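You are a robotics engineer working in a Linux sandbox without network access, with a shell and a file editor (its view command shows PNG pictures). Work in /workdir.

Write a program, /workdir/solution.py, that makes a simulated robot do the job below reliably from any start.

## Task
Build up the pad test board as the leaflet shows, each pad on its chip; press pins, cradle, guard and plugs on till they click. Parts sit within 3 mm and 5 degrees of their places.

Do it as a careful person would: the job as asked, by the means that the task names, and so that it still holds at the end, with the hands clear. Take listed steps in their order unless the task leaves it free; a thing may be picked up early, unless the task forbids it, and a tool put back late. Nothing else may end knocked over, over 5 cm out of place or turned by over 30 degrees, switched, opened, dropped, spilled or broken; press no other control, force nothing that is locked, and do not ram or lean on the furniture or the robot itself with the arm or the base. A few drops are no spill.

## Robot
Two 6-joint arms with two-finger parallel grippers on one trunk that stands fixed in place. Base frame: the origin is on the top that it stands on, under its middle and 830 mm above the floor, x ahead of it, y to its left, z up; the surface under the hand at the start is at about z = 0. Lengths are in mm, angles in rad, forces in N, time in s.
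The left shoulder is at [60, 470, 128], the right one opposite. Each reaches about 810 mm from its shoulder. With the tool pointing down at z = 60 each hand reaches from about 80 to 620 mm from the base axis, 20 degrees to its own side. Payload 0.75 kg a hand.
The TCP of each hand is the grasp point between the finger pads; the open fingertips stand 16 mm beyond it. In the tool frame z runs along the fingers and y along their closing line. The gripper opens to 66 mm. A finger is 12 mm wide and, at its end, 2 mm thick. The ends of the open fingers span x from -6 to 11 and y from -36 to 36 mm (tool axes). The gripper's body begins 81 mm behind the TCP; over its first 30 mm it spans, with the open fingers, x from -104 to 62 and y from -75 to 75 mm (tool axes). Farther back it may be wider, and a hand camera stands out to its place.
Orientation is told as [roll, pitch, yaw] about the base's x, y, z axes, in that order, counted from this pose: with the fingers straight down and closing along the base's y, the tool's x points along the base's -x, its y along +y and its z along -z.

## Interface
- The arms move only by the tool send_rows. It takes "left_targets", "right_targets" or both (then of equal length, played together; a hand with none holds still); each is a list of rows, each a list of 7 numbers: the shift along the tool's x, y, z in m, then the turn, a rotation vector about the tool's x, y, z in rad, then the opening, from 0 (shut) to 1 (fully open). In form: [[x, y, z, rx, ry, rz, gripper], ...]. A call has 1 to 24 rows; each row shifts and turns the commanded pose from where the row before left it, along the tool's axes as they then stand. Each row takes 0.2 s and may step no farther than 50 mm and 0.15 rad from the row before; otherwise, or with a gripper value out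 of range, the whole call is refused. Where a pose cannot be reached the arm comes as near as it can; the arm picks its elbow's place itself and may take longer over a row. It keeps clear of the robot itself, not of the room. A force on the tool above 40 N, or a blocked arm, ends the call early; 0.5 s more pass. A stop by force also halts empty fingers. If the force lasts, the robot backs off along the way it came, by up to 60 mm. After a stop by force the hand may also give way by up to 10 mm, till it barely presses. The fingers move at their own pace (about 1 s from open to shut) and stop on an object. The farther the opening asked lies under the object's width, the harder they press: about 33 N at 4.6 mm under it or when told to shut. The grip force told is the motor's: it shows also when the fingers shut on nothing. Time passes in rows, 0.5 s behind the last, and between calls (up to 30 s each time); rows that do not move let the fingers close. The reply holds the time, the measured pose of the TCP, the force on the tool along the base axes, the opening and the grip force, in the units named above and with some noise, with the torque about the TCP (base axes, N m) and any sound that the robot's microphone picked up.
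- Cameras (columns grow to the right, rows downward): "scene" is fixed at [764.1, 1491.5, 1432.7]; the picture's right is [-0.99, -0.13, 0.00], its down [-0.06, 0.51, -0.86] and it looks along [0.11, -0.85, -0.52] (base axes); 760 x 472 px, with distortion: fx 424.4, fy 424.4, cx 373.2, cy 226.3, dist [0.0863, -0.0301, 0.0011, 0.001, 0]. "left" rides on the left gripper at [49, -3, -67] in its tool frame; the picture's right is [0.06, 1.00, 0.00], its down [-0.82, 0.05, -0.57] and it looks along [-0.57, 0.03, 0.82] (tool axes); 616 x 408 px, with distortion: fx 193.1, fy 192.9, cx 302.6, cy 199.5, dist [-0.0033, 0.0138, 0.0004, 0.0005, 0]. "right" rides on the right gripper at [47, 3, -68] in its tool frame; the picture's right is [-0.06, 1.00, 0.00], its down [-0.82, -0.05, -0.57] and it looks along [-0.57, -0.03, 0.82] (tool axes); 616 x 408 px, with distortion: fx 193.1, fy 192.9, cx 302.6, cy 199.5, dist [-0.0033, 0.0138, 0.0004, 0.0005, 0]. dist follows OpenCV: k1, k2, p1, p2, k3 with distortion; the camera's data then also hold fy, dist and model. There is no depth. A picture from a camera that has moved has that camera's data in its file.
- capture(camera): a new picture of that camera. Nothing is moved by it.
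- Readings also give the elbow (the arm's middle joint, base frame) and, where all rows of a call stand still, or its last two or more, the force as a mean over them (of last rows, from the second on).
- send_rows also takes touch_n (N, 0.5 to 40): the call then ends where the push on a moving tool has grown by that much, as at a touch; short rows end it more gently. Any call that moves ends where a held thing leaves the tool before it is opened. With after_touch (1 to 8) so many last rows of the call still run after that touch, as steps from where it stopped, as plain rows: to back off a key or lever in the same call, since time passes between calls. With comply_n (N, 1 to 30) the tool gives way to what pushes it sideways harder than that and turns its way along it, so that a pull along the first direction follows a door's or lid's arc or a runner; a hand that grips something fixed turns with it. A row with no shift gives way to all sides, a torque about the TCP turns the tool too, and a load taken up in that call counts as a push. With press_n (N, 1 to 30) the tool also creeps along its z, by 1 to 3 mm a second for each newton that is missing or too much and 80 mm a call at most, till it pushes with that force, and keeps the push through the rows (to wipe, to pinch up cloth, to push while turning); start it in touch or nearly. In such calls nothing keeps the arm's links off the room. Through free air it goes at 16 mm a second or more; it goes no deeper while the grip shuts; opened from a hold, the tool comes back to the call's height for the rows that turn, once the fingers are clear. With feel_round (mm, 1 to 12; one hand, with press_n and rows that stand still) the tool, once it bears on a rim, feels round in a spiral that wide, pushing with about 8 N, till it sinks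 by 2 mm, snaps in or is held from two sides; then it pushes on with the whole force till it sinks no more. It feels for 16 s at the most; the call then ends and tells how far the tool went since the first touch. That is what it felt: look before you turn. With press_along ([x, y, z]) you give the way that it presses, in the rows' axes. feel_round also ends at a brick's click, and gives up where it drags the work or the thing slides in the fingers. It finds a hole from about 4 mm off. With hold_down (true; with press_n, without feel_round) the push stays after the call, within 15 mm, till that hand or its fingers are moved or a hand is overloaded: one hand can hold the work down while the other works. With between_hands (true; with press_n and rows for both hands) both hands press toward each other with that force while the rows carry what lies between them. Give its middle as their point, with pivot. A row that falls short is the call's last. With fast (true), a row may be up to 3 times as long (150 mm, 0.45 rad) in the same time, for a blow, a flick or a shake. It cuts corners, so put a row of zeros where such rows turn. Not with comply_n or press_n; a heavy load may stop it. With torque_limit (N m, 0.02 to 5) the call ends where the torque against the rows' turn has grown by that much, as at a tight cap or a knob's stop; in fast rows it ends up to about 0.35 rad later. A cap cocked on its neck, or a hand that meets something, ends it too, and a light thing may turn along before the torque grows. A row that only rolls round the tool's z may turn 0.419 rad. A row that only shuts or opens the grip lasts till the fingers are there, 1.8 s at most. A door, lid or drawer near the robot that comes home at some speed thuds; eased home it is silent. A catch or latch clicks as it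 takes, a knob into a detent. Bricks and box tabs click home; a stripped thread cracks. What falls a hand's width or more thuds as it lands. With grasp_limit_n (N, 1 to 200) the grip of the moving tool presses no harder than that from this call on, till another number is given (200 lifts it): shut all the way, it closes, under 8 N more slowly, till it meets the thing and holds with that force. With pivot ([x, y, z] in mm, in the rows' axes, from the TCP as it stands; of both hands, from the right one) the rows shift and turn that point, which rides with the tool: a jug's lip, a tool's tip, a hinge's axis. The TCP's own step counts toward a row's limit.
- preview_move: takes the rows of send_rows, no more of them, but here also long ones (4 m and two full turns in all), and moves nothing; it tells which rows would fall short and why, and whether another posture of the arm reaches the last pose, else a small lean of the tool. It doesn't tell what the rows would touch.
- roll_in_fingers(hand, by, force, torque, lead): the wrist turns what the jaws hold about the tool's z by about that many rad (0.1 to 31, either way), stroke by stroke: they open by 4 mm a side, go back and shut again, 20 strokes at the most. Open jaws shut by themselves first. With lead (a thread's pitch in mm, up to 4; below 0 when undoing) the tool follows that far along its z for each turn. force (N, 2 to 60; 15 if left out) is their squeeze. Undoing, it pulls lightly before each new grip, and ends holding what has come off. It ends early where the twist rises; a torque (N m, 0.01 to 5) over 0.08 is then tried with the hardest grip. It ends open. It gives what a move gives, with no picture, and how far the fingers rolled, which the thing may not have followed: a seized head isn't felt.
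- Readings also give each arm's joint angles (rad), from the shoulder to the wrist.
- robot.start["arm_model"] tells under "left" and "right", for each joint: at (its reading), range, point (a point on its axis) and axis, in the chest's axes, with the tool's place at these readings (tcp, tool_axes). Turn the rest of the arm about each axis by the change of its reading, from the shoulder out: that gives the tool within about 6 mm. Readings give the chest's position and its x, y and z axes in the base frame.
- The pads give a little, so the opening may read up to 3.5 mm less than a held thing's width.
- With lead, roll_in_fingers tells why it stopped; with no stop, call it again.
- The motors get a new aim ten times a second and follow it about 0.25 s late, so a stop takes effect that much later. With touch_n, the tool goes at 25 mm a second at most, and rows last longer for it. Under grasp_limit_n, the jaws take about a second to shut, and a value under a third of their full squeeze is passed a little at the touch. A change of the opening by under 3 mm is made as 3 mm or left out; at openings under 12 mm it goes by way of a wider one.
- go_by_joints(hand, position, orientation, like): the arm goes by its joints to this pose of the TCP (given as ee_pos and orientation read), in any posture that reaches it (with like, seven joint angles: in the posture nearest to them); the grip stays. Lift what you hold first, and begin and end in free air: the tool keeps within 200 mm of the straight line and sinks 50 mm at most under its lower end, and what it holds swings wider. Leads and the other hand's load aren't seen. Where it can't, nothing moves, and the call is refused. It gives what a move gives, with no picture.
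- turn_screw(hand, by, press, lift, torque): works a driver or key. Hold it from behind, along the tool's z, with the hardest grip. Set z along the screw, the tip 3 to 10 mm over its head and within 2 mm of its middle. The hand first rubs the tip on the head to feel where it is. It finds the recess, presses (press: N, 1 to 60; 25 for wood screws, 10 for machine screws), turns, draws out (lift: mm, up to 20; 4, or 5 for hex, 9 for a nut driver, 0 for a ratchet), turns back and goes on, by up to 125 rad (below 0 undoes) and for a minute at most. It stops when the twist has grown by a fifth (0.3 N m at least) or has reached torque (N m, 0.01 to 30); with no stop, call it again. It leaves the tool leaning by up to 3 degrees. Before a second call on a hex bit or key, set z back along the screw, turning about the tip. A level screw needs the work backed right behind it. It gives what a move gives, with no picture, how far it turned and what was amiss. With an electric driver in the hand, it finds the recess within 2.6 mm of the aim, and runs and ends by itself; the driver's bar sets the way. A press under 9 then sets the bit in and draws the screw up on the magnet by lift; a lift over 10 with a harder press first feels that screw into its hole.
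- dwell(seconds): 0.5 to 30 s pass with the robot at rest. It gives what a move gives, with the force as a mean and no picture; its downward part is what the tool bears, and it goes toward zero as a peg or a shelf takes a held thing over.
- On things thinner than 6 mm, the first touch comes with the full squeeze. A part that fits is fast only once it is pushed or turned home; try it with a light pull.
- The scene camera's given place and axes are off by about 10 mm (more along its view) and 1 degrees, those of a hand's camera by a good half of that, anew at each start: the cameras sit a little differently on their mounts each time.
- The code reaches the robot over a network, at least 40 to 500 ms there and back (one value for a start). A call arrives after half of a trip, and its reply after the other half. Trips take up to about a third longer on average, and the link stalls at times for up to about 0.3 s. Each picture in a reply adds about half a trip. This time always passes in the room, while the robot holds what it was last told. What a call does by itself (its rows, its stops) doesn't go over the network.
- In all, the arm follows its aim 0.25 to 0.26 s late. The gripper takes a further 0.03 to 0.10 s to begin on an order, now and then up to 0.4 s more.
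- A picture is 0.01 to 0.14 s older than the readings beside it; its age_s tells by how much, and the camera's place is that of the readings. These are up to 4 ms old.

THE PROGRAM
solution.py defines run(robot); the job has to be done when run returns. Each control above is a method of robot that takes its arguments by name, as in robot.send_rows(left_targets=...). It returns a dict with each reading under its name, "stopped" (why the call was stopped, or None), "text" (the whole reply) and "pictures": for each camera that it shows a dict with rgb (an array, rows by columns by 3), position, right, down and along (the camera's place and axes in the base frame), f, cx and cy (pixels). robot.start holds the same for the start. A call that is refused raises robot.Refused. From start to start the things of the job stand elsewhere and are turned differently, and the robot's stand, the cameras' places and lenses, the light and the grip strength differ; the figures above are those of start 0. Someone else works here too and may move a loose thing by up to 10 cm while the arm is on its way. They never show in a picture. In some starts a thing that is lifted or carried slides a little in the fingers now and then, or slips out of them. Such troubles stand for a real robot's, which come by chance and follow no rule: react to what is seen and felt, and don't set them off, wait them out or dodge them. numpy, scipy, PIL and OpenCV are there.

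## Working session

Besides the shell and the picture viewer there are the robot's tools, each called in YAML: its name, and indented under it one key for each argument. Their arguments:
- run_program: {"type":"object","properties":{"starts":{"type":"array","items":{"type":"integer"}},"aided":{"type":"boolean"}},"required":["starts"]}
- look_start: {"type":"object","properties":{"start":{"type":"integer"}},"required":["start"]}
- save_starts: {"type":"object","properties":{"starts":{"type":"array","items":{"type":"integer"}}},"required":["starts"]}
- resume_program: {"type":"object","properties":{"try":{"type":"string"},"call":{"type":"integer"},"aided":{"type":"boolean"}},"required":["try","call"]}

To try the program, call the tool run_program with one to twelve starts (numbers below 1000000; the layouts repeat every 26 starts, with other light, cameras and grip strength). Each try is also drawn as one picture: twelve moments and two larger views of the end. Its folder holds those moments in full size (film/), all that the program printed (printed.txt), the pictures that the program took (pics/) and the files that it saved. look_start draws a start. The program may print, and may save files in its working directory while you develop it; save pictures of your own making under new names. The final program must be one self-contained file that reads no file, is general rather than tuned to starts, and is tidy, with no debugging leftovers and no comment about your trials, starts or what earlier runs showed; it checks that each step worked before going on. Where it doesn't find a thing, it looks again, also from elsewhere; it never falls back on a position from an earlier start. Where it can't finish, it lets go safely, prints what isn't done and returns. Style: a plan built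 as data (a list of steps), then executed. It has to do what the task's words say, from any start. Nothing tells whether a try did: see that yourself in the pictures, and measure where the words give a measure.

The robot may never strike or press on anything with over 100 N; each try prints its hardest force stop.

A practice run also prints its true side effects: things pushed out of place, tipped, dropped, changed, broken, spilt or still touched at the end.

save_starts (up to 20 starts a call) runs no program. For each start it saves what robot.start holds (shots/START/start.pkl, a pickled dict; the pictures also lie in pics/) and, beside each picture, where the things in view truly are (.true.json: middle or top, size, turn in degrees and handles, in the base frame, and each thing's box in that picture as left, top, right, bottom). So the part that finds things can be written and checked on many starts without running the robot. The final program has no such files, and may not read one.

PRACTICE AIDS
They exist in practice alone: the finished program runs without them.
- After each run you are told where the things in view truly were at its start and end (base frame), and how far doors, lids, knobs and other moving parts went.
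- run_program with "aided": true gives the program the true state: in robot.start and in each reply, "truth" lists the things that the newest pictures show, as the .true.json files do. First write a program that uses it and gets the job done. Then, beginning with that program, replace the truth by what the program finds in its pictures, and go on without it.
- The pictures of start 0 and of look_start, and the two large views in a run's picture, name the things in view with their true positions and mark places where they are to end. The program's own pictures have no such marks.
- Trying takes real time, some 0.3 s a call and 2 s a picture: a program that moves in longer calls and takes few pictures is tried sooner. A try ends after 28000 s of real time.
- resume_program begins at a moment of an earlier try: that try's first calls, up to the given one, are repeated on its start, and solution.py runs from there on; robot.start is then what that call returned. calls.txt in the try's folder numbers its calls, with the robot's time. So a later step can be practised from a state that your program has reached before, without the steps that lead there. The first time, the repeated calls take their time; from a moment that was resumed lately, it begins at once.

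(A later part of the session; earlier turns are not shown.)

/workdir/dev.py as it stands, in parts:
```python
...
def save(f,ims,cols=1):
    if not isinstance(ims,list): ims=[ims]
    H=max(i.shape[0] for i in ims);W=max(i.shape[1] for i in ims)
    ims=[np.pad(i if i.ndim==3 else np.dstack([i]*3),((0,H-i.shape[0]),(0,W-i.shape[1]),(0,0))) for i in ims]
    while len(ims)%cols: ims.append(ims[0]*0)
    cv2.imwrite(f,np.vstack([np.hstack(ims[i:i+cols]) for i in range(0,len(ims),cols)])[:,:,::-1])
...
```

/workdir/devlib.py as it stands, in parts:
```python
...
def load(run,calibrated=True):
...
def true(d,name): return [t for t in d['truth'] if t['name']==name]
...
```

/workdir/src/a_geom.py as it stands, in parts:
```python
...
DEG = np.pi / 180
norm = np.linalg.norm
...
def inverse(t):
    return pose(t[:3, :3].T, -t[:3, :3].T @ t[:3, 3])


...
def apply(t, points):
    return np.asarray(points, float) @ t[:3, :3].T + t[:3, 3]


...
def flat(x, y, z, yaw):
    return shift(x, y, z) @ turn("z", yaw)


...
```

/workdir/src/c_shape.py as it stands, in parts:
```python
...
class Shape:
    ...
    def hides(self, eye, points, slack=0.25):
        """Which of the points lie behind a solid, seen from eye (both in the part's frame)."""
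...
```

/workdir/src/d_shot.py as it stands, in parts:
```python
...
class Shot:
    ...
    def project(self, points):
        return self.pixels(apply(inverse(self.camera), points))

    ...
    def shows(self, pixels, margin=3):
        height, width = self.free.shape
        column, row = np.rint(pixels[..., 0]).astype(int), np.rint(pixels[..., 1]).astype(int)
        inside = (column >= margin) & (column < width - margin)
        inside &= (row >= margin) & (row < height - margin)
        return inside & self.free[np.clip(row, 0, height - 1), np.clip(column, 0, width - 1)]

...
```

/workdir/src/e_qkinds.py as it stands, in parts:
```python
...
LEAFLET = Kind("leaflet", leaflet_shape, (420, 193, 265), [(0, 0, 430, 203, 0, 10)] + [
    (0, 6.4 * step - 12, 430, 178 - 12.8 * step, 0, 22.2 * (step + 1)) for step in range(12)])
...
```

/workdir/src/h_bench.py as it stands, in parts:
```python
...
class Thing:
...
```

run_program:
  starts: [1,2,4,5,32,7,8,9,10,11,12]
  aided: true

```text
start 1: the program ran to its end; ended at 457 s after 240 calls; force stops 0; side effects: none; picture: runs/019_start1/film.png
truly, at the start (base frame, mm): pad test board middle [474.0, -150.0, 22.0], turned -118.0 degrees; gap pad middle [717.0, -255.0, 19.0], turned 134.0 degrees; gap pad middle [672.0, -209.0, 18.0], turned 134.0 degrees; gap pad middle [763.0, -302.0, 20.0], turned 134.0 degrees; heat sink middle [662.0, -309.0, 23.0], turned 134.0 degrees; cooling fan middle [288.0, 86.0, 18.0], turned -114.0 degrees; cooling fan middle [366.0, -38.0, 18.0], turned 83.0 degrees; push pin middle [803.0, -321.0, 14.0], turned -33.0 degrees; push pin middle [642.0, -458.0, 6.0], turned -127.0 degrees; push pin middle [559.0, -427.0, 6.0], turned -49.0 degrees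; push pin middle [619.0, -135.0, 6.0], turned -47.0 degrees; fan cradle middle [389.0, 55.0, 20.0], turned 143.0 degrees; fan guard middle [229.0, 156.0, 16.0], turned -136.0 degrees; sensor plug middle [320.0, -79.0, 14.0], turned -137.0 degrees; sensor plug middle [328.0, 155.0, 14.0], turned 78.0 degrees; sensor plug middle [432.0, 101.0, 9.0], turned 144.0 degrees
truly, at the end (base frame, mm): pad test board middle [474.0, -150.0, 22.0], turned -118.0 degrees; gap pad middle [717.0, -255.0, 19.0], turned 134.0 degrees; gap pad middle [672.0, -209.0, 18.0], turned 134.0 degrees; gap pad middle [763.0, -302.0, 20.0], turned 134.0 degrees; heat sink middle [662.0, -309.0, 23.0], turned 134.0 degrees; cooling fan middle [288.0, 86.0, 18.0], turned -114.0 degrees; cooling fan middle [366.0, -38.0, 18.0], turned 83.0 degrees; push pin middle [803.0, -321.0, 14.0], turned -33.0 degrees; push pin middle [642.0, -458.0, 6.0], turned -127.0 degrees; push pin middle [559.0, -427.0, 6.0], turned -49.0 degrees; push pin middle [619.0, -135.0, 6.0], turned -47.0 degrees; fan cradle middle [389.0, 55.0, 20.0], turned 143.0 degrees; fan guard middle [229.0, 156.0, 16.0], turned -136.0 degrees; sensor plug middle [320.0, -79.0, 14.0], turned -137.0 degrees; sensor plug middle [432.0, 101.0, 9.0], turned 144.0 degrees; test board leaflet middle [214.0, -274.0, 133.0], turned 144.0 degrees
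truly, parts that move: seventh island drawer slides from 0 (shut) to 360 (open) mm: 0 at the start, 0 to 0 on the way, 0 at the end
15 [-1.53 -3.57]

start 2: the program ran to its end; ended at 397 s after 238 calls; force stops 0; side effects: none; picture: runs/019_start2/film.png
truly, at the start (base frame, mm): pad test board middle [240.0, 20.0, 22.0], turned -90.0 degrees; gap pad middle [200.0, 273.0, 19.0], turned -90.0 degrees; gap pad middle [199.0, 208.0, 18.0], turned -90.0 degrees; gap pad middle [200.0, 338.0, 20.0], turned -90.0 degrees; heat sink middle [277.0, 273.0, 23.0], turned -90.0 degrees; cooling fan middle [272.0, -194.0, 18.0], turned 172.0 degrees; cooling fan middle [328.0, -131.0, 18.0], turned -58.0 degrees; push pin middle [302.0, 125.0, 6.0], turned 89.0 degrees; push pin middle [363.0, 414.0, 6.0], turned -54.0 degrees; push pin middle [153.0, 184.0, 12.0], turned 164.0 degrees; fan cradle middle [178.0, -151.0, 20.0], turned 41.0 degrees; fan guard middle [265.0, -380.0, 15.0], turned 25.0 degrees; sensor plug middle [190.0, -327.0, 14.0], turned 28.0 degrees; sensor plug middle [259.0, -275.0, 14.0], turned 72.0 degrees; sensor plug middle [65.0, -228.0, 7.0], turned -154.0 degrees; test board leaflet middle [523.0, 110.0, 133.0], turned -90.0 degrees
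truly, at the end (base frame, mm): pad test board middle [240.0, 20.0, 22.0], turned -90.0 degrees; gap pad middle [200.0, 273.0, 19.0], turned -90.0 degrees; gap pad middle [199.0, 208.0, 18.0], turned -90.0 degrees; gap pad middle [200.0, 338.0, 20.0], turned -90.0 degrees; heat sink middle [277.0, 273.0, 23.0], turned -90.0 degrees; cooling fan middle [272.0, -194.0, 18.0], turned 172.0 degrees; cooling fan middle [328.0, -131.0, 18.0], turned -58.0 degrees; push pin middle [302.0, 125.0, 6.0], turned 89.0 degrees; push pin middle [186.0, 177.0, 14.0], turned 147.0 degrees; push pin middle [363.0, 414.0, 6.0], turned -54.0 degrees; push pin middle [153.0, 184.0, 12.0], turned 164.0 degrees; fan cradle middle [178.0, -151.0, 20.0], turned 41.0 degrees; fan guard middle [265.0, -380.0, 15.0], turned 25.0 degrees; sensor plug middle [190.0, -327.0, 14.0], turned 28.0 degrees; sensor plug middle [259.0, -275.0, 14.0], turned 72.0 degrees; sensor plug middle [65.0, -228.0, 7.0], turned -154.0 degrees
16 [ 3.76 -3.44]

start 4: the program ran to its end; ended at 357 s after 237 calls; force stops 0; side effects: none; picture: runs/019_start4/film.png
truly, at the start (base frame, mm): pad test board middle [486.0, 101.0, 22.0], turned -62.0 degrees; gap pad middle [320.0, -132.0, 19.0], turned 44.0 degrees; gap pad middle [367.0, -87.0, 18.0], turned 44.0 degrees; gap pad middle [273.0, -177.0, 20.0], turned 44.0 degrees; heat sink middle [267.0, -77.0, 23.0], turned 44.0 degrees; cooling fan middle [582.0, 274.0, 18.0], turned 45.0 degrees; cooling fan middle [642.0, 334.0, 18.0], turned 45.0 degrees; push pin middle [354.0, -154.0, 14.0], turned -60.0 degrees; push pin middle [186.0, -229.0, 6.0], turned -167.0 degrees; push pin middle [217.0, 91.0, 6.0], turned -3.0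 degrees; push pin middle [168.0, -96.0, 14.0], turned -9.0 degrees; fan cradle middle [685.0, 206.0, 20.0], turned 83.0 degrees; fan guard middle [754.0, 348.0, 15.0], turned -176.0 degrees; sensor plug middle [647.0, 396.0, 14.0], turned -31.0 degrees; sensor plug middle [680.0, 427.0, 7.0], turned 136.0 degrees; sensor plug middle [507.0, 292.0, 14.0], turned -136.0 degrees
truly, at the end (base frame, mm): pad test board middle [486.0, 101.0, 22.0], turned -62.0 degrees; gap pad middle [320.0, -132.0, 19.0], turned 44.0 degrees; gap pad middle [367.0, -87.0, 18.0], turned 44.0 degrees; gap pad middle [273.0, -177.0, 20.0], turned 44.0 degrees; heat sink middle [267.0, -77.0, 23.0], turned 44.0 degrees; cooling fan middle [582.0, 274.0, 18.0], turned 45.0 degrees; cooling fan middle [642.0, 334.0, 18.0], turned 45.0 degrees; push pin middle [354.0, -154.0, 14.0], turned -60.0 degrees; fan cradle middle [685.0, 206.0, 20.0], turned 83.0 degrees; fan guard middle [754.0, 348.0, 15.0], turned -176.0 degrees; sensor plug middle [680.0, 427.0, 7.0], turned 136.0 degrees; sensor plug middle [507.0, 292.0, 14.0], turned -136.0 degrees; test board leaflet middle [242.0, 278.0, 133.0], turned 33.0 degrees
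truly, parts that move: seventh island drawer slides from 0 (shut) to 360 (open) mm: 0 at the start, 0 to 0 on the way, 0 at the end; sixth island drawer slides from 0 (shut) to 360 (open) mm: 0 at the start, 0 to 0 on the way, 0 at the end
16 [ 1.08 -1.08]

start 5: the program ran to its end; ended at 348 s after 239 calls; force stops 0; side effects: none; picture: runs/019_start5/film.png
truly, at the start (base frame, mm): pad test board middle [417.0, -17.0, 22.0], turned 59.0 degrees; gap pad middle [226.0, -191.0, 19.0], turned 48.0 degrees; gap pad middle [269.0, -142.0, 18.0], turned 48.0 degrees; heat sink middle [169.0, -140.0, 23.0], turned 48.0 degrees; cooling fan middle [576.0, 269.0, 18.0], turned 126.0 degrees; cooling fan middle [496.0, 153.0, 18.0], turned -147.0 degrees; push pin middle [212.0, -21.0, 12.0], turned 22.0 degrees; fan cradle middle [590.0, 118.0, 20.0], turned 134.0 degrees; fan guard middle [733.0, 234.0, 12.0], turned 80.0 degrees; sensor plug middle [432.0, 171.0, 14.0], turned -148.0 degrees; sensor plug middle [588.0, 351.0, 14.0], turned -85.0 degrees; sensor plug middle [643.0, 261.0, 14.0], turned -154.0 degrees; test board leaflet middle [217.0, 274.0, 133.0], turned 42.0 degrees; heat sink board middle [178.0, -147.0, 13.0], turned 48.0 degrees; fan board middle [561.0, 231.0, 13.0], turned 46.0 degrees; seventh island drawer middle [451.0, -211.0, -171.0], slid to 0.0 (shut 0.0, open 360.0)
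truly, at the end (base frame, mm): pad test board middle [417.0, -17.0, 22.0], turned 59.0 degrees; gap pad middle [226.0, -191.0, 19.0], turned 48.0 degrees; gap pad middle [269.0, -142.0, 18.0], turned 48.0 degrees; heat sink middle [169.0, -140.0, 23.0], turned 48.0 degrees; cooling fan middle [576.0, 269.0, 18.0], turned 126.0 degrees; cooling fan middle [496.0, 153.0, 18.0], turned -147.0 degrees; fan cradle middle [590.0, 118.0, 20.0], turned 134.0 degrees; fan guard middle [733.0, 234.0, 12.0], turned 80.0 degrees; sensor plug middle [432.0, 171.0, 14.0], turned -148.0 degrees; sensor plug middle [643.0, 261.0, 14.0], turned -154.0 degrees; test board leaflet middle [217.0, 274.0, 133.0], turned 42.0 degrees; table sign middle [622.0, 580.0, 55.0], turned -41.0 degrees
truly, parts that move: seventh island drawer slides from 0 (shut) to 360 (open) mm: 0 at the start, 0 to 0 on the way, 0 at the end; sixth island drawer slides from 0 (shut) to 360 (open) mm: 0 at the start, 0 to 0 on the way, 0 at the end
16 [0.34 1.58]

start 32: the program ran to its end; ended at 363 s after 237 calls; force stops 0; side effects: none; picture: runs/019_start32/film.png
truly, at the start (base frame, mm): pad test board middle [424.0, -102.0, 22.0], turned 132.0 degrees; gap pad middle [628.0, -243.0, 19.0], turned 140.0 degrees; gap pad middle [579.0, -202.0, 18.0], turned 140.0 degrees; gap pad middle [678.0, -285.0, 20.0], turned 140.0 degrees; heat sink middle [579.0, -302.0, 23.0], turned 140.0 degrees; cooling fan middle [194.0, -91.0, 16.0], turned 110.0 degrees; cooling fan middle [101.0, 150.0, 16.0], turned -140.0 degrees; push pin middle [567.0, -435.0, 8.0], turned -176.0 degrees; push pin middle [691.0, -345.0, 14.0], turned 103.0 degrees; push pin middle [478.0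, -375.0, 7.0], turned -110.0 degrees; fan cradle middle [228.0, 49.0, 20.0], turned 155.0 degrees; fan guard middle [209.0, 198.0, 16.0], turned 79.0 degrees; sensor plug middle [259.0, 148.0, 14.0], turned -120.0 degrees; sensor plug middle [310.0, -46.0, 6.0], turned -88.0 degrees; sensor plug middle [301.0, 134.0, 9.0], turned -7.0 degrees; test board leaflet middle [210.0, -301.0, 133.0], turned 134.0 degrees
truly, at the end (base frame, mm): pad test board middle [424.0, -102.0, 22.0], turned 132.0 degrees; gap pad middle [678.0, -285.0, 20.0], turned 140.0 degrees; heat sink middle [579.0, -302.0, 23.0], turned 140.0 degrees; cooling fan middle [194.0, -91.0, 16.0], turned 110.0 degrees; cooling fan middle [101.0, 150.0, 16.0], turned -140.0 degrees; push pin middle [567.0, -435.0, 8.0], turned -176.0 degrees; push pin middle [691.0, -345.0, 14.0], turned 103.0 degrees; push pin middle [478.0, -375.0, 7.0], turned -110.0 degrees; push pin middle [497.0, -392.0, 6.0], turned 12.0 degrees; fan cradle middle [228.0, 49.0, 20.0], turned 155.0 degrees; fan guard middle [209.0, 198.0, 16.0], turned 79.0 degrees; sensor plug middle [259.0, 148.0, 14.0], turned -120.0 degrees; sensor plug middle [310.0, -46.0, 6.0], turned -88.0 degrees; sensor plug middle [301.0, 134.0, 9.0], turned -7.0 degrees; test board leaflet middle [210.0, -301.0, 133.0], turned 134.0 degrees; heat sink board middle [587.0, -293.0, 13.0], turned 140.0 degrees
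truly, parts that move: seventh island drawer slides from 0 (shut) to 360 (open) mm: 0 at the start, 0 to 0 on the way, 0 at the end
16 [-0.26  3.91]

start 7: the program ran to its end; ended at 398 s after 238 calls; force stops 0; side effects: none; picture: runs/019_start7/film.png
truly, at the start (base frame, mm): pad test board middle [243.0, 40.0, 22.0], turned -18.0 degrees; heat sink middle [272.0, 270.0, 23.0], turned -90.0 degrees; cooling fan middle [345.0, -109.0, 16.0], turned 75.0 degrees; cooling fan middle [378.0, -357.0, 16.0], turned -90.0 degrees; push pin middle [272.0, 418.0, 6.0], turned -56.0 degrees; push pin middle [255.0, 156.0, 14.0], turned -78.0 degrees; push pin middle [393.0, 358.0, 6.0], turned -19.0 degrees; fan cradle middle [189.0, -185.0, 20.0], turned 6.0 degrees; fan guard middle [141.0, -283.0, 14.0], turned -84.0 degrees; sensor plug middle [199.0, -305.0, 14.0], turned -174.0 degrees; sensor plug middle [319.0, -179.0, 14.0], turned -138.0 degrees; sensor plug middle [326.0, -394.0, 6.0], turned -47.0 degrees; test board leaflet middle [513.0, 46.0, 133.0], turned -95.0 degrees; fan board middle [260.0, -245.0, 13.0], turned -90.0 degrees; heat sink board middle [260.0, 270.0, 13.0], turned -90.0 degrees
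truly, at the end (base frame, mm): pad test board middle [243.0, 40.0, 22.0], turned -18.0 degrees; heat sink middle [272.0, 270.0, 23.0], turned -90.0 degrees; cooling fan middle [345.0, -109.0, 16.0], turned 75.0 degrees; cooling fan middle [378.0, -357.0, 16.0], turned -90.0 degrees; push pin middle [393.0, 358.0, 6.0], turned -19.0 degrees; fan cradle middle [189.0, -185.0, 20.0], turned 6.0 degrees; fan guard middle [141.0, -283.0, 14.0], turned -84.0 degrees; sensor plug middle [319.0, -179.0, 14.0], turned -138.0 degrees; sensor plug middle [326.0, -394.0, 6.0], turned -47.0 degrees; table sign middle [470.0, -550.0, 55.0], turned -176.0 degrees; heat sink board middle [260.0, 270.0, 13.0], turned -90.0 degrees; fan board middle [260.0, -245.0, 13.0], turned -90.0 degrees
truly, parts that move: seventh island drawer slides from 0 (shut) to 360 (open) mm: 0 at the start, 0 to 0 on the way, 0 at the end
16 [ 0.74 -0.69]

start 8: the program ran to its end; ended at 374 s after 219 calls; force stops 0; side effects: none; picture: runs/019_start8/film.png
truly, at the start (base frame, mm): pad test board middle [461.0, -136.0, 22.0], turned 111.0 degrees; gap pad middle [701.0, -272.0, 19.0], turned 133.0 degrees; gap pad middle [657.0, -225.0, 18.0], turned 133.0 degrees; gap pad middle [746.0, -320.0, 20.0], turned 133.0 degrees; heat sink middle [645.0, -325.0, 23.0], turned 133.0 degrees; cooling fan middle [307.0, -3.0, 18.0], turned -171.0 degrees; cooling fan middle [232.0, 76.0, 18.0], turned 135.0 degrees; push pin middle [594.0, -496.0, 6.0], turned -115.0 degrees; push pin middle [587.0, -340.0, 14.0], turned -28.0 degrees; push pin middle [521.0, -291.0, 14.0], turned 160.0 degrees; push pin middle [638.0, -473.0, 9.0], turned 172.0 degrees; fan cradle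 middle [129.0, 87.0, 18.0], turned 130.0 degrees; fan guard middle [335.0, 113.0, 16.0], turned 16.0 degrees; sensor plug middle [361.0, 49.0, 14.0], turned -47.0 degrees; sensor plug middle [274.0, 198.0, 14.0], turned -69.0 degrees; sensor plug middle [128.0, 145.0, 6.0], turned 43.0 degrees
truly, at the end (base frame, mm): pad test board middle [461.0, -136.0, 22.0], turned 111.0 degrees; gap pad middle [701.0, -272.0, 19.0], turned 133.0 degrees; gap pad middle [657.0, -225.0, 18.0], turned 133.0 degrees; gap pad middle [746.0, -320.0, 20.0], turned 133.0 degrees; heat sink middle [645.0, -325.0, 23.0], turned 133.0 degrees; cooling fan middle [307.0, -3.0, 18.0], turned -171.0 degrees; cooling fan middle [232.0, 76.0, 18.0], turned 135.0 degrees; push pin middle [594.0, -496.0, 6.0], turned -115.0 degrees; push pin middle [587.0, -340.0, 14.0], turned -28.0 degrees; push pin middle [521.0, -291.0, 14.0], turned 160.0 degrees; push pin middle [638.0, -473.0, 9.0], turned 172.0 degrees; fan cradle middle [129.0, 87.0, 18.0], turned 130.0 degrees; fan guard middle [335.0, 113.0, 16.0], turned 16.0 degrees; sensor plug middle [361.0, 49.0, 14.0], turned -47.0 degrees; sensor plug middle [274.0, 198.0, 14.0], turned -69.0 degrees; sensor plug middle [128.0, 145.0, 6.0], turned 43.0 degrees
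16 [-0.25 -1.04]

start 9: the program ran to its end; ended at 391 s after 225 calls; force stops 1, the hardest at 40 N; side effects: none; picture: runs/019_start9/film.png
truly, at the start (base frame, mm): pad test board middle [472.0, 71.0, 22.0], turned -21.0 degrees; gap pad middle [308.0, -124.0, 19.0], turned 45.0 degrees; gap pad middle [354.0, -78.0, 18.0], turned 45.0 degrees; gap pad middle [262.0, -170.0, 20.0], turned 45.0 degrees; heat sink middle [253.0, -69.0, 23.0], turned 45.0 degrees; cooling fan middle [704.0, 245.0, 18.0], turned -1.0 degrees; cooling fan middle [665.0, 400.0, 18.0], turned -91.0 degrees; push pin middle [262.0, 92.0, 6.0], turned -145.0 degrees; push pin middle [265.0, 17.0, 14.0], turned 12.0 degrees; push pin middle [200.0, -161.0, 14.0], turned 14.0 degrees; push pin middle [301.0, 58.0, 9.0], turned 18.0 degrees; fan cradle middle [619.0, 202.0, 20.0], turned 45.0 degrees; fan guard middle [750.0, 335.0, 16.0], turned 28.0 degrees; sensor plug middle [597.0, 309.0, 14.0], turned -12.0 degrees; sensor plug middle [685.0, 148.0, 6.0], turned 19.0 degrees; sensor plug middle [506.0, 341.0, 6.0], turned 134.0 degrees
truly, at the end (base frame, mm): pad test board middle [472.0, 71.0, 22.0], turned -21.0 degrees; gap pad middle [308.0, -124.0, 19.0], turned 45.0 degrees; gap pad middle [354.0, -78.0, 18.0], turned 45.0 degrees; gap pad middle [262.0, -170.0, 20.0], turned 45.0 degrees; heat sink middle [253.0, -69.0, 23.0], turned 45.0 degrees; cooling fan middle [704.0, 245.0, 18.0], turned -1.0 degrees; cooling fan middle [665.0, 400.0, 18.0], turned -91.0 degrees; push pin middle [262.0, 92.0, 6.0], turned -145.0 degrees; push pin middle [265.0, 17.0, 14.0], turned 12.0 degrees; push pin middle [200.0, -161.0, 14.0], turned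 14.0 degrees; push pin middle [301.0, 58.0, 9.0], turned 18.0 degrees; fan cradle middle [619.0, 202.0, 20.0], turned 45.0 degrees; fan guard middle [750.0, 335.0, 16.0], turned 28.0 degrees; sensor plug middle [597.0, 309.0, 14.0], turned -12.0 degrees; sensor plug middle [685.0, 148.0, 6.0], turned 19.0 degrees; sensor plug middle [506.0, 341.0, 6.0], turned 134.0 degrees
16 [-1.82 -0.82]
CUT left [649.61 212.06 132.36] time: 319.5 stopped in row 11 (left hand): the force on the tool passed its limit at 40 N (the readings are from after the stop); the commanded pose is now the measured one

start 10: the program ran to its end; ended at 412 s after 236 calls; force stops 0; side effects: none; picture: runs/019_start10/film.png
truly, at the start (base frame, mm): pad test board middle [400.0, 74.0, 22.0], turned 143.0 degrees; gap pad middle [243.0, -132.0, 19.0], turned 46.0 degrees; gap pad middle [288.0, -85.0, 18.0], turned 46.0 degrees; gap pad middle [198.0, -179.0, 20.0], turned 46.0 degrees; heat sink middle [187.0, -79.0, 23.0], turned 46.0 degrees; cooling fan middle [678.0, 358.0, 17.0], turned 171.0 degrees; cooling fan middle [436.0, 260.0, 18.0], turned 134.0 degrees; push pin middle [149.0, -214.0, 8.0], turned -168.0 degrees; push pin middle [8.0, -118.0, 6.0], turned 159.0 degrees; fan cradle middle [529.0, 151.0, 20.0], turned -86.0 degrees; fan guard middle [664.0, 232.0, 15.0], turned 132.0 degrees; sensor plug middle [470.0, 221.0, 14.0], turned -126.0 degrees; sensor plug middle [587.0, 444.0, 14.0], turned -84.0 degrees; sensor plug middle [627.0, 388.0, 14.0], turned 177.0 degrees; heat sink board middle [196.0, -87.0, 13.0], turned 46.0 degrees; test board leaflet middle [158.0, 253.0, 133.0], turned 39.0 degrees
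truly, at the end (base frame, mm): pad test board middle [400.0, 74.0, 22.0], turned 143.0 degrees; gap pad middle [243.0, -132.0, 19.0], turned 46.0 degrees; gap pad middle [288.0, -85.0, 18.0], turned 46.0 degrees; gap pad middle [198.0, -179.0, 20.0], turned 46.0 degrees; heat sink middle [187.0, -79.0, 23.0], turned 46.0 degrees; cooling fan middle [678.0, 358.0, 17.0], turned 171.0 degrees; cooling fan middle [436.0, 260.0, 18.0], turned 134.0 degrees; push pin middle [149.0, -214.0, 8.0], turned -168.0 degrees; push pin middle [8.0, -118.0, 6.0], turned 159.0 degrees; fan cradle middle [529.0, 151.0, 20.0], turned -86.0 degrees; fan guard middle [664.0, 232.0, 15.0], turned 132.0 degrees; sensor plug middle [470.0, 221.0, 14.0], turned -126.0 degrees; sensor plug middle [587.0, 444.0, 14.0], turned -84.0 degrees; sensor plug middle [627.0, 388.0, 14.0], turned 177.0 degrees; test board leaflet middle [158.0, 253.0, 133.0], turned 39.0 degrees; table sign middle [622.0, 651.0, 55.0], turned -41.0 degrees
truly, parts that move: seventh island drawer slides from 0 (shut) to 360 (open) mm: 0 at the start, 0 to 0 on the way, 0 at the end; sixth island drawer slides from 0 (shut) to 360 (open) mm: 0 at the start, 0 to 0 on the way, 0 at the end
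16 [-5.45  0.87]

start 11: the program ran to its end; ended at 339 s after 236 calls; force stops 0; side effects: none; picture: runs/019_start11/film.png
truly, at the start (base frame, mm): pad test board middle [357.0, 33.0, 22.0], turned 140.0 degrees; gap pad middle [219.0, -230.0, 19.0], turned 12.0 degrees; gap pad middle [283.0, -216.0, 18.0], turned 12.0 degrees; gap pad middle [156.0, -243.0, 20.0], turned 12.0 degrees; heat sink middle [204.0, -154.0, 23.0], turned 12.0 degrees; cooling fan middle [443.0, 153.0, 18.0], turned -165.0 degrees; cooling fan middle [581.0, 339.0, 18.0], turned -69.0 degrees; push pin middle [248.0, -85.0, 14.0], turned 136.0 degrees; push pin middle [90.0, -227.0, 9.0], turned 137.0 degrees; push pin middle [212.0, -75.0, 32.0], turned 12.0 degrees; push pin middle [174.0, -108.0, 14.0], turned 141.0 degrees; fan cradle middle [579.0, 73.0, 19.0], turned -98.0 degrees; fan guard middle [721.0, 210.0, 12.0], turned 53.0 degrees; sensor plug middle [492.0, 131.0, 14.0], turned 93.0 degrees; sensor plug middle [389.0, 245.0, 6.0], turned 121.0 degrees; sensor plug middle [635.0, 268.0, 14.0], turned 16.0 degrees
truly, at the end (base frame, mm): pad test board middle [357.0, 33.0, 22.0], turned 140.0 degrees; gap pad middle [219.0, -230.0, 19.0], turned 12.0 degrees; gap pad middle [283.0, -216.0, 18.0], turned 12.0 degrees; gap pad middle [156.0, -243.0, 20.0], turned 12.0 degrees; heat sink middle [204.0, -154.0, 23.0], turned 12.0 degrees; cooling fan middle [443.0, 153.0, 18.0], turned -165.0 degrees; cooling fan middle [581.0, 339.0, 18.0], turned -69.0 degrees; push pin middle [248.0, -85.0, 14.0], turned 136.0 degrees; push pin middle [90.0, -227.0, 9.0], turned 137.0 degrees; push pin middle [212.0, -75.0, 32.0], turned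 12.0 degrees; fan cradle middle [579.0, 73.0, 19.0], turned -98.0 degrees; fan guard middle [721.0, 210.0, 12.0], turned 53.0 degrees; sensor plug middle [492.0, 131.0, 14.0], turned 93.0 degrees; sensor plug middle [389.0, 245.0, 6.0], turned 121.0 degrees; sensor plug middle [635.0, 268.0, 14.0], turned 16.0 degrees; test board leaflet middle [191.0, 257.0, 133.0], turned 38.0 degrees
16 [-4.82 -0.3 ]

start 12: the program ran to its end; ended at 350 s after 222 calls; force stops 2, the hardest at 40 N; side effects: none; picture: runs/019_start12/film.png
truly, at the start (base frame, mm): pad test board middle [419.0, -54.0, 22.0], turned -132.0 degrees; gap pad middle [611.0, -194.0, 19.0], turned 138.0 degrees; gap pad middle [563.0, -150.0, 18.0], turned 138.0 degrees; gap pad middle [659.0, -238.0, 20.0], turned 138.0 degrees; heat sink middle [559.0, -251.0, 23.0], turned 138.0 degrees; cooling fan middle [202.0, 67.0, 18.0], turned -156.0 degrees; cooling fan middle [87.0, 210.0, 16.0], turned -173.0 degrees; push pin middle [731.0, -198.0, 6.0], turned -177.0 degrees; push pin middle [516.0, -127.0, 13.0], turned 151.0 degrees; push pin middle [688.0, -133.0, 6.0], turned -69.0 degrees; push pin middle [429.0, -210.0, 6.0], turned -82.0 degrees; fan cradle middle [308.0, 98.0, 20.0], turned 133.0 degrees; fan guard middle [237.0, -34.0, 14.0], turned -76.0 degrees; sensor plug middle [377.0, 146.0, 6.0], turned 26.0 degrees; sensor plug middle [81.0, 128.0, 14.0], turned -8.0 degrees; sensor plug middle [267.0, 61.0, 14.0], turned 152.0 degrees
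truly, at the end (base frame, mm): pad test board middle [419.0, -54.0, 22.0], turned -132.0 degrees; gap pad middle [611.0, -194.0, 19.0], turned 138.0 degrees; gap pad middle [563.0, -150.0, 18.0], turned 138.0 degrees; gap pad middle [659.0, -238.0, 20.0], turned 138.0 degrees; heat sink middle [559.0, -251.0, 23.0], turned 138.0 degrees; cooling fan middle [202.0, 67.0, 18.0], turned -156.0 degrees; cooling fan middle [87.0, 210.0, 16.0], turned -173.0 degrees; push pin middle [731.0, -198.0, 6.0], turned -177.0 degrees; push pin middle [516.0, -127.0, 13.0], turned 151.0 degrees; push pin middle [688.0, -133.0, 6.0], turned -69.0 degrees; push pin middle [429.0, -210.0, 6.0], turned -82.0 degrees; fan cradle middle [308.0, 98.0, 20.0], turned 133.0 degrees; fan guard middle [237.0, -34.0, 14.0], turned -76.0 degrees; sensor plug middle [377.0, 146.0, 6.0], turned 26.0 degrees; sensor plug middle [81.0, 128.0, 14.0], turned -8.0 degrees; sensor plug middle [267.0, 61.0, 14.0], turned 152.0 degrees
16 [-1.91 -3.57]
CUT right [ 644.93 -184.22  135.38] time: 333.3 stopped in row 20 (right hand): the force on the tool passed its limit at 40 N (the readings are from after the stop); the commanded pose is now the measured one
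```

```bash
cd /workdir
cat >> devlib.py <<'E'
ALL=[os.path.basename(os.path.dirname(f)) for f in sorted(glob.glob('/workdir/runs/01[89]_*/data.pkl'),key=lambda f:int(f.split('start')[1].split('/')[0]))]
E
cat > t.py <<'E'
from devlib import *
import collections
for r in ALL:
    d=pickle.load(open(f'runs/{r}/data.pkl','rb')); c=collections.Counter(t['name'] for t in d['truth'])
    want={'gap pad':3,'push pin':4,'sensor plug':3,'cooling fan':2,'test board leaflet':1,'fan board':1,'heat sink board':1}
    print(r[4:],{k:c[k] for k in want if c[k]!=want[k]},[t['centre'][:2] for t in d['truth'] if 'sign' in t['name']],end='; ')
E
python t.py; grep -n -i "stop" runs/019_start9/calls.txt runs/019_start12/calls.txt | cut -c1-250; tail -3 runs/019_start12/calls.txt | cut -c1-200
```

```text
start0 {} [[-156.0, 198.0]]; start1 {} [[-85.0, 127.0]]; start2 {} [[470.0, -550.0]]; start4 {} [[693.0, 651.0]]; start5 {} [[622.0, 580.0]]; start7 {} [[470.0, -550.0]]; start8 {'heat sink board': 0} []; start9 {'test board leaflet': 0, 'fan board': 0, 'heat sink board': 0} []; start10 {} [[622.0, 651.0]]; start11 {} [[622.0, 580.0]]; start12 {'test board leaflet': 0, 'fan board': 0, 'heat sink board': 0} []; start13 {} [[622.0, 580.0]]; start14 {} [[520.0, -500.0]]; start15 {} [[622.0, 580.0]]; start17 {} [[622.0, 580.0]]; start19 {'test board leaflet': 0, 'fan board': 0, 'heat sink board': 0} []; start20 {} [[693.0, 651.0]]; start21 {} [[622.0, 580.0]]; start23 {} [[693.0, 651.0]]; start24 {} []; start25 {} [[622.0, 580.0]]; start32 {} [[-156.0, 127.0]]; start42 {} [[-226.0, 198.0]]; 220 342.1 s capture
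221 347.6 s send_rows
222 350.0 s send_rows
```

```bash
cd /workdir; cat > src/i_plan.py <<'E'


# ---------------------------------------------------------------- plan views

class PlanView:
    """Many pictures laid over each other, as if seen from straight above."""

    def __init__(self, shots, low, high, step, screens=()):
        self.shots, self.low, self.step, self.screens = shots, np.array(low, float), step, screens
        self.cells = np.ceil((high - self.low) / step / 8).astype(int)
        self.layers = {}

    def layer(self, height):
        """The colours and the edges (doubled direction times clearness) of what lies at a height."""
        if height not in self.layers:
            x, y = (self.low[k] + (8 * np.arange(self.cells[k]) + 3.5) * self.step for k in (0, 1))
            knots = np.stack([*np.meshgrid(x, y), np.full((len(y), len(x)), height)], -1)
            total = np.zeros((8 * len(y), 8 * len(x), 6), np.float32)
            for shot in self.shots:
                self._add(total, shot, knots)
            total[..., :5] /= total[..., 5:] + 1e-4
            self.layers[height] = total[..., :3], total[..., 3:5]
        return self.layers[height]

    def _add(self, total, shot, knots):
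        pixels, sight = shot.project(knots), shot.camera[:3, 3] - knots
        distance = norm(sight, axis=-1)
        seen = shot.shows(pixels) & (sight[..., 2] > 0.45 * distance)
        for thing in self.screens:
            back = inverse(thing.pose)
            seen[seen] &= ~thing.kind.shape.hides(apply(back, shot.camera[:3, 3]), apply(back, knots[seen]), -12)
        if not seen.any():
            return
        rows, columns = (slice(k.min(), k.max() + 1) for k in np.nonzero(seen))
        weight = (seen * (sight[..., 2] / distance) ** 4 * (300 / distance) ** 2)[rows, columns]
        grid = cv2.resize(pixels[rows, columns].astype(np.float32), None, fx=8, fy=8)
        weight = np.maximum(2 * cv2.resize(np.float32(weight > 0), None, fx=8, fy=8) - 1, 0) * cv2.resize(
            np.float32(weight), None, fx=8, fy=8)
        weight *= cv2.remap(np.uint8(shot.free), grid, None, cv2.INTER_NEAREST)
        colour = cv2.remap(shot.smooth, grid, None, cv2.INTER_LINEAR, borderMode=cv2.BORDER_REPLICATE)
        dx, dy = (cv2.Sobel(colour, -1, k, 1 - k, scale=1 / 8) for k in (1, 0))
        mean = np.full((1, 3), 1 / 3)
        xx, yy, xy = (cv2.transform(product, mean) for product in (dx * dx, dy * dy, dx * dy))
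        clear = weight / (xx + yy + np.square(0.03 * (cv2.transform(colour, mean) + 25)))
        total[8 * rows.start:8 * rows.stop, 8 * columns.start:8 * columns.stop] += np.dstack(
            [colour * weight[..., None], (xx - yy) * clear, 2 * xy * clear, weight])
E
cat > t.py <<'E'
from devlib import *
import time
ims=[]
for r in ('018_start19','019_start32'):
    d=load(r); S=[s for s in d['shots'] if s.tag in('survey','board')]
    sc=[Thing(LEAFLET,flat(*t['centre'][:2],0,t['yaw']*DEG)) for t in true(d,'test board leaflet')]
    t0=time.time(); P=PlanView(S,(-60,-560),(880,560),1.6,sc); c,e=P.layer(16); print(time.time()-t0,c.shape)
    ims+=[np.uint8(c[::-1]),np.uint8(255*norm(e,axis=2)[::-1].clip(0,1))]
save('v/a.png',[ims[0],ims[1],ims[2]],3)
E
python t.py
```

```text
0.27131175994873047 (704, 592, 3)
0.2353212833404541 (704, 592, 3)
```

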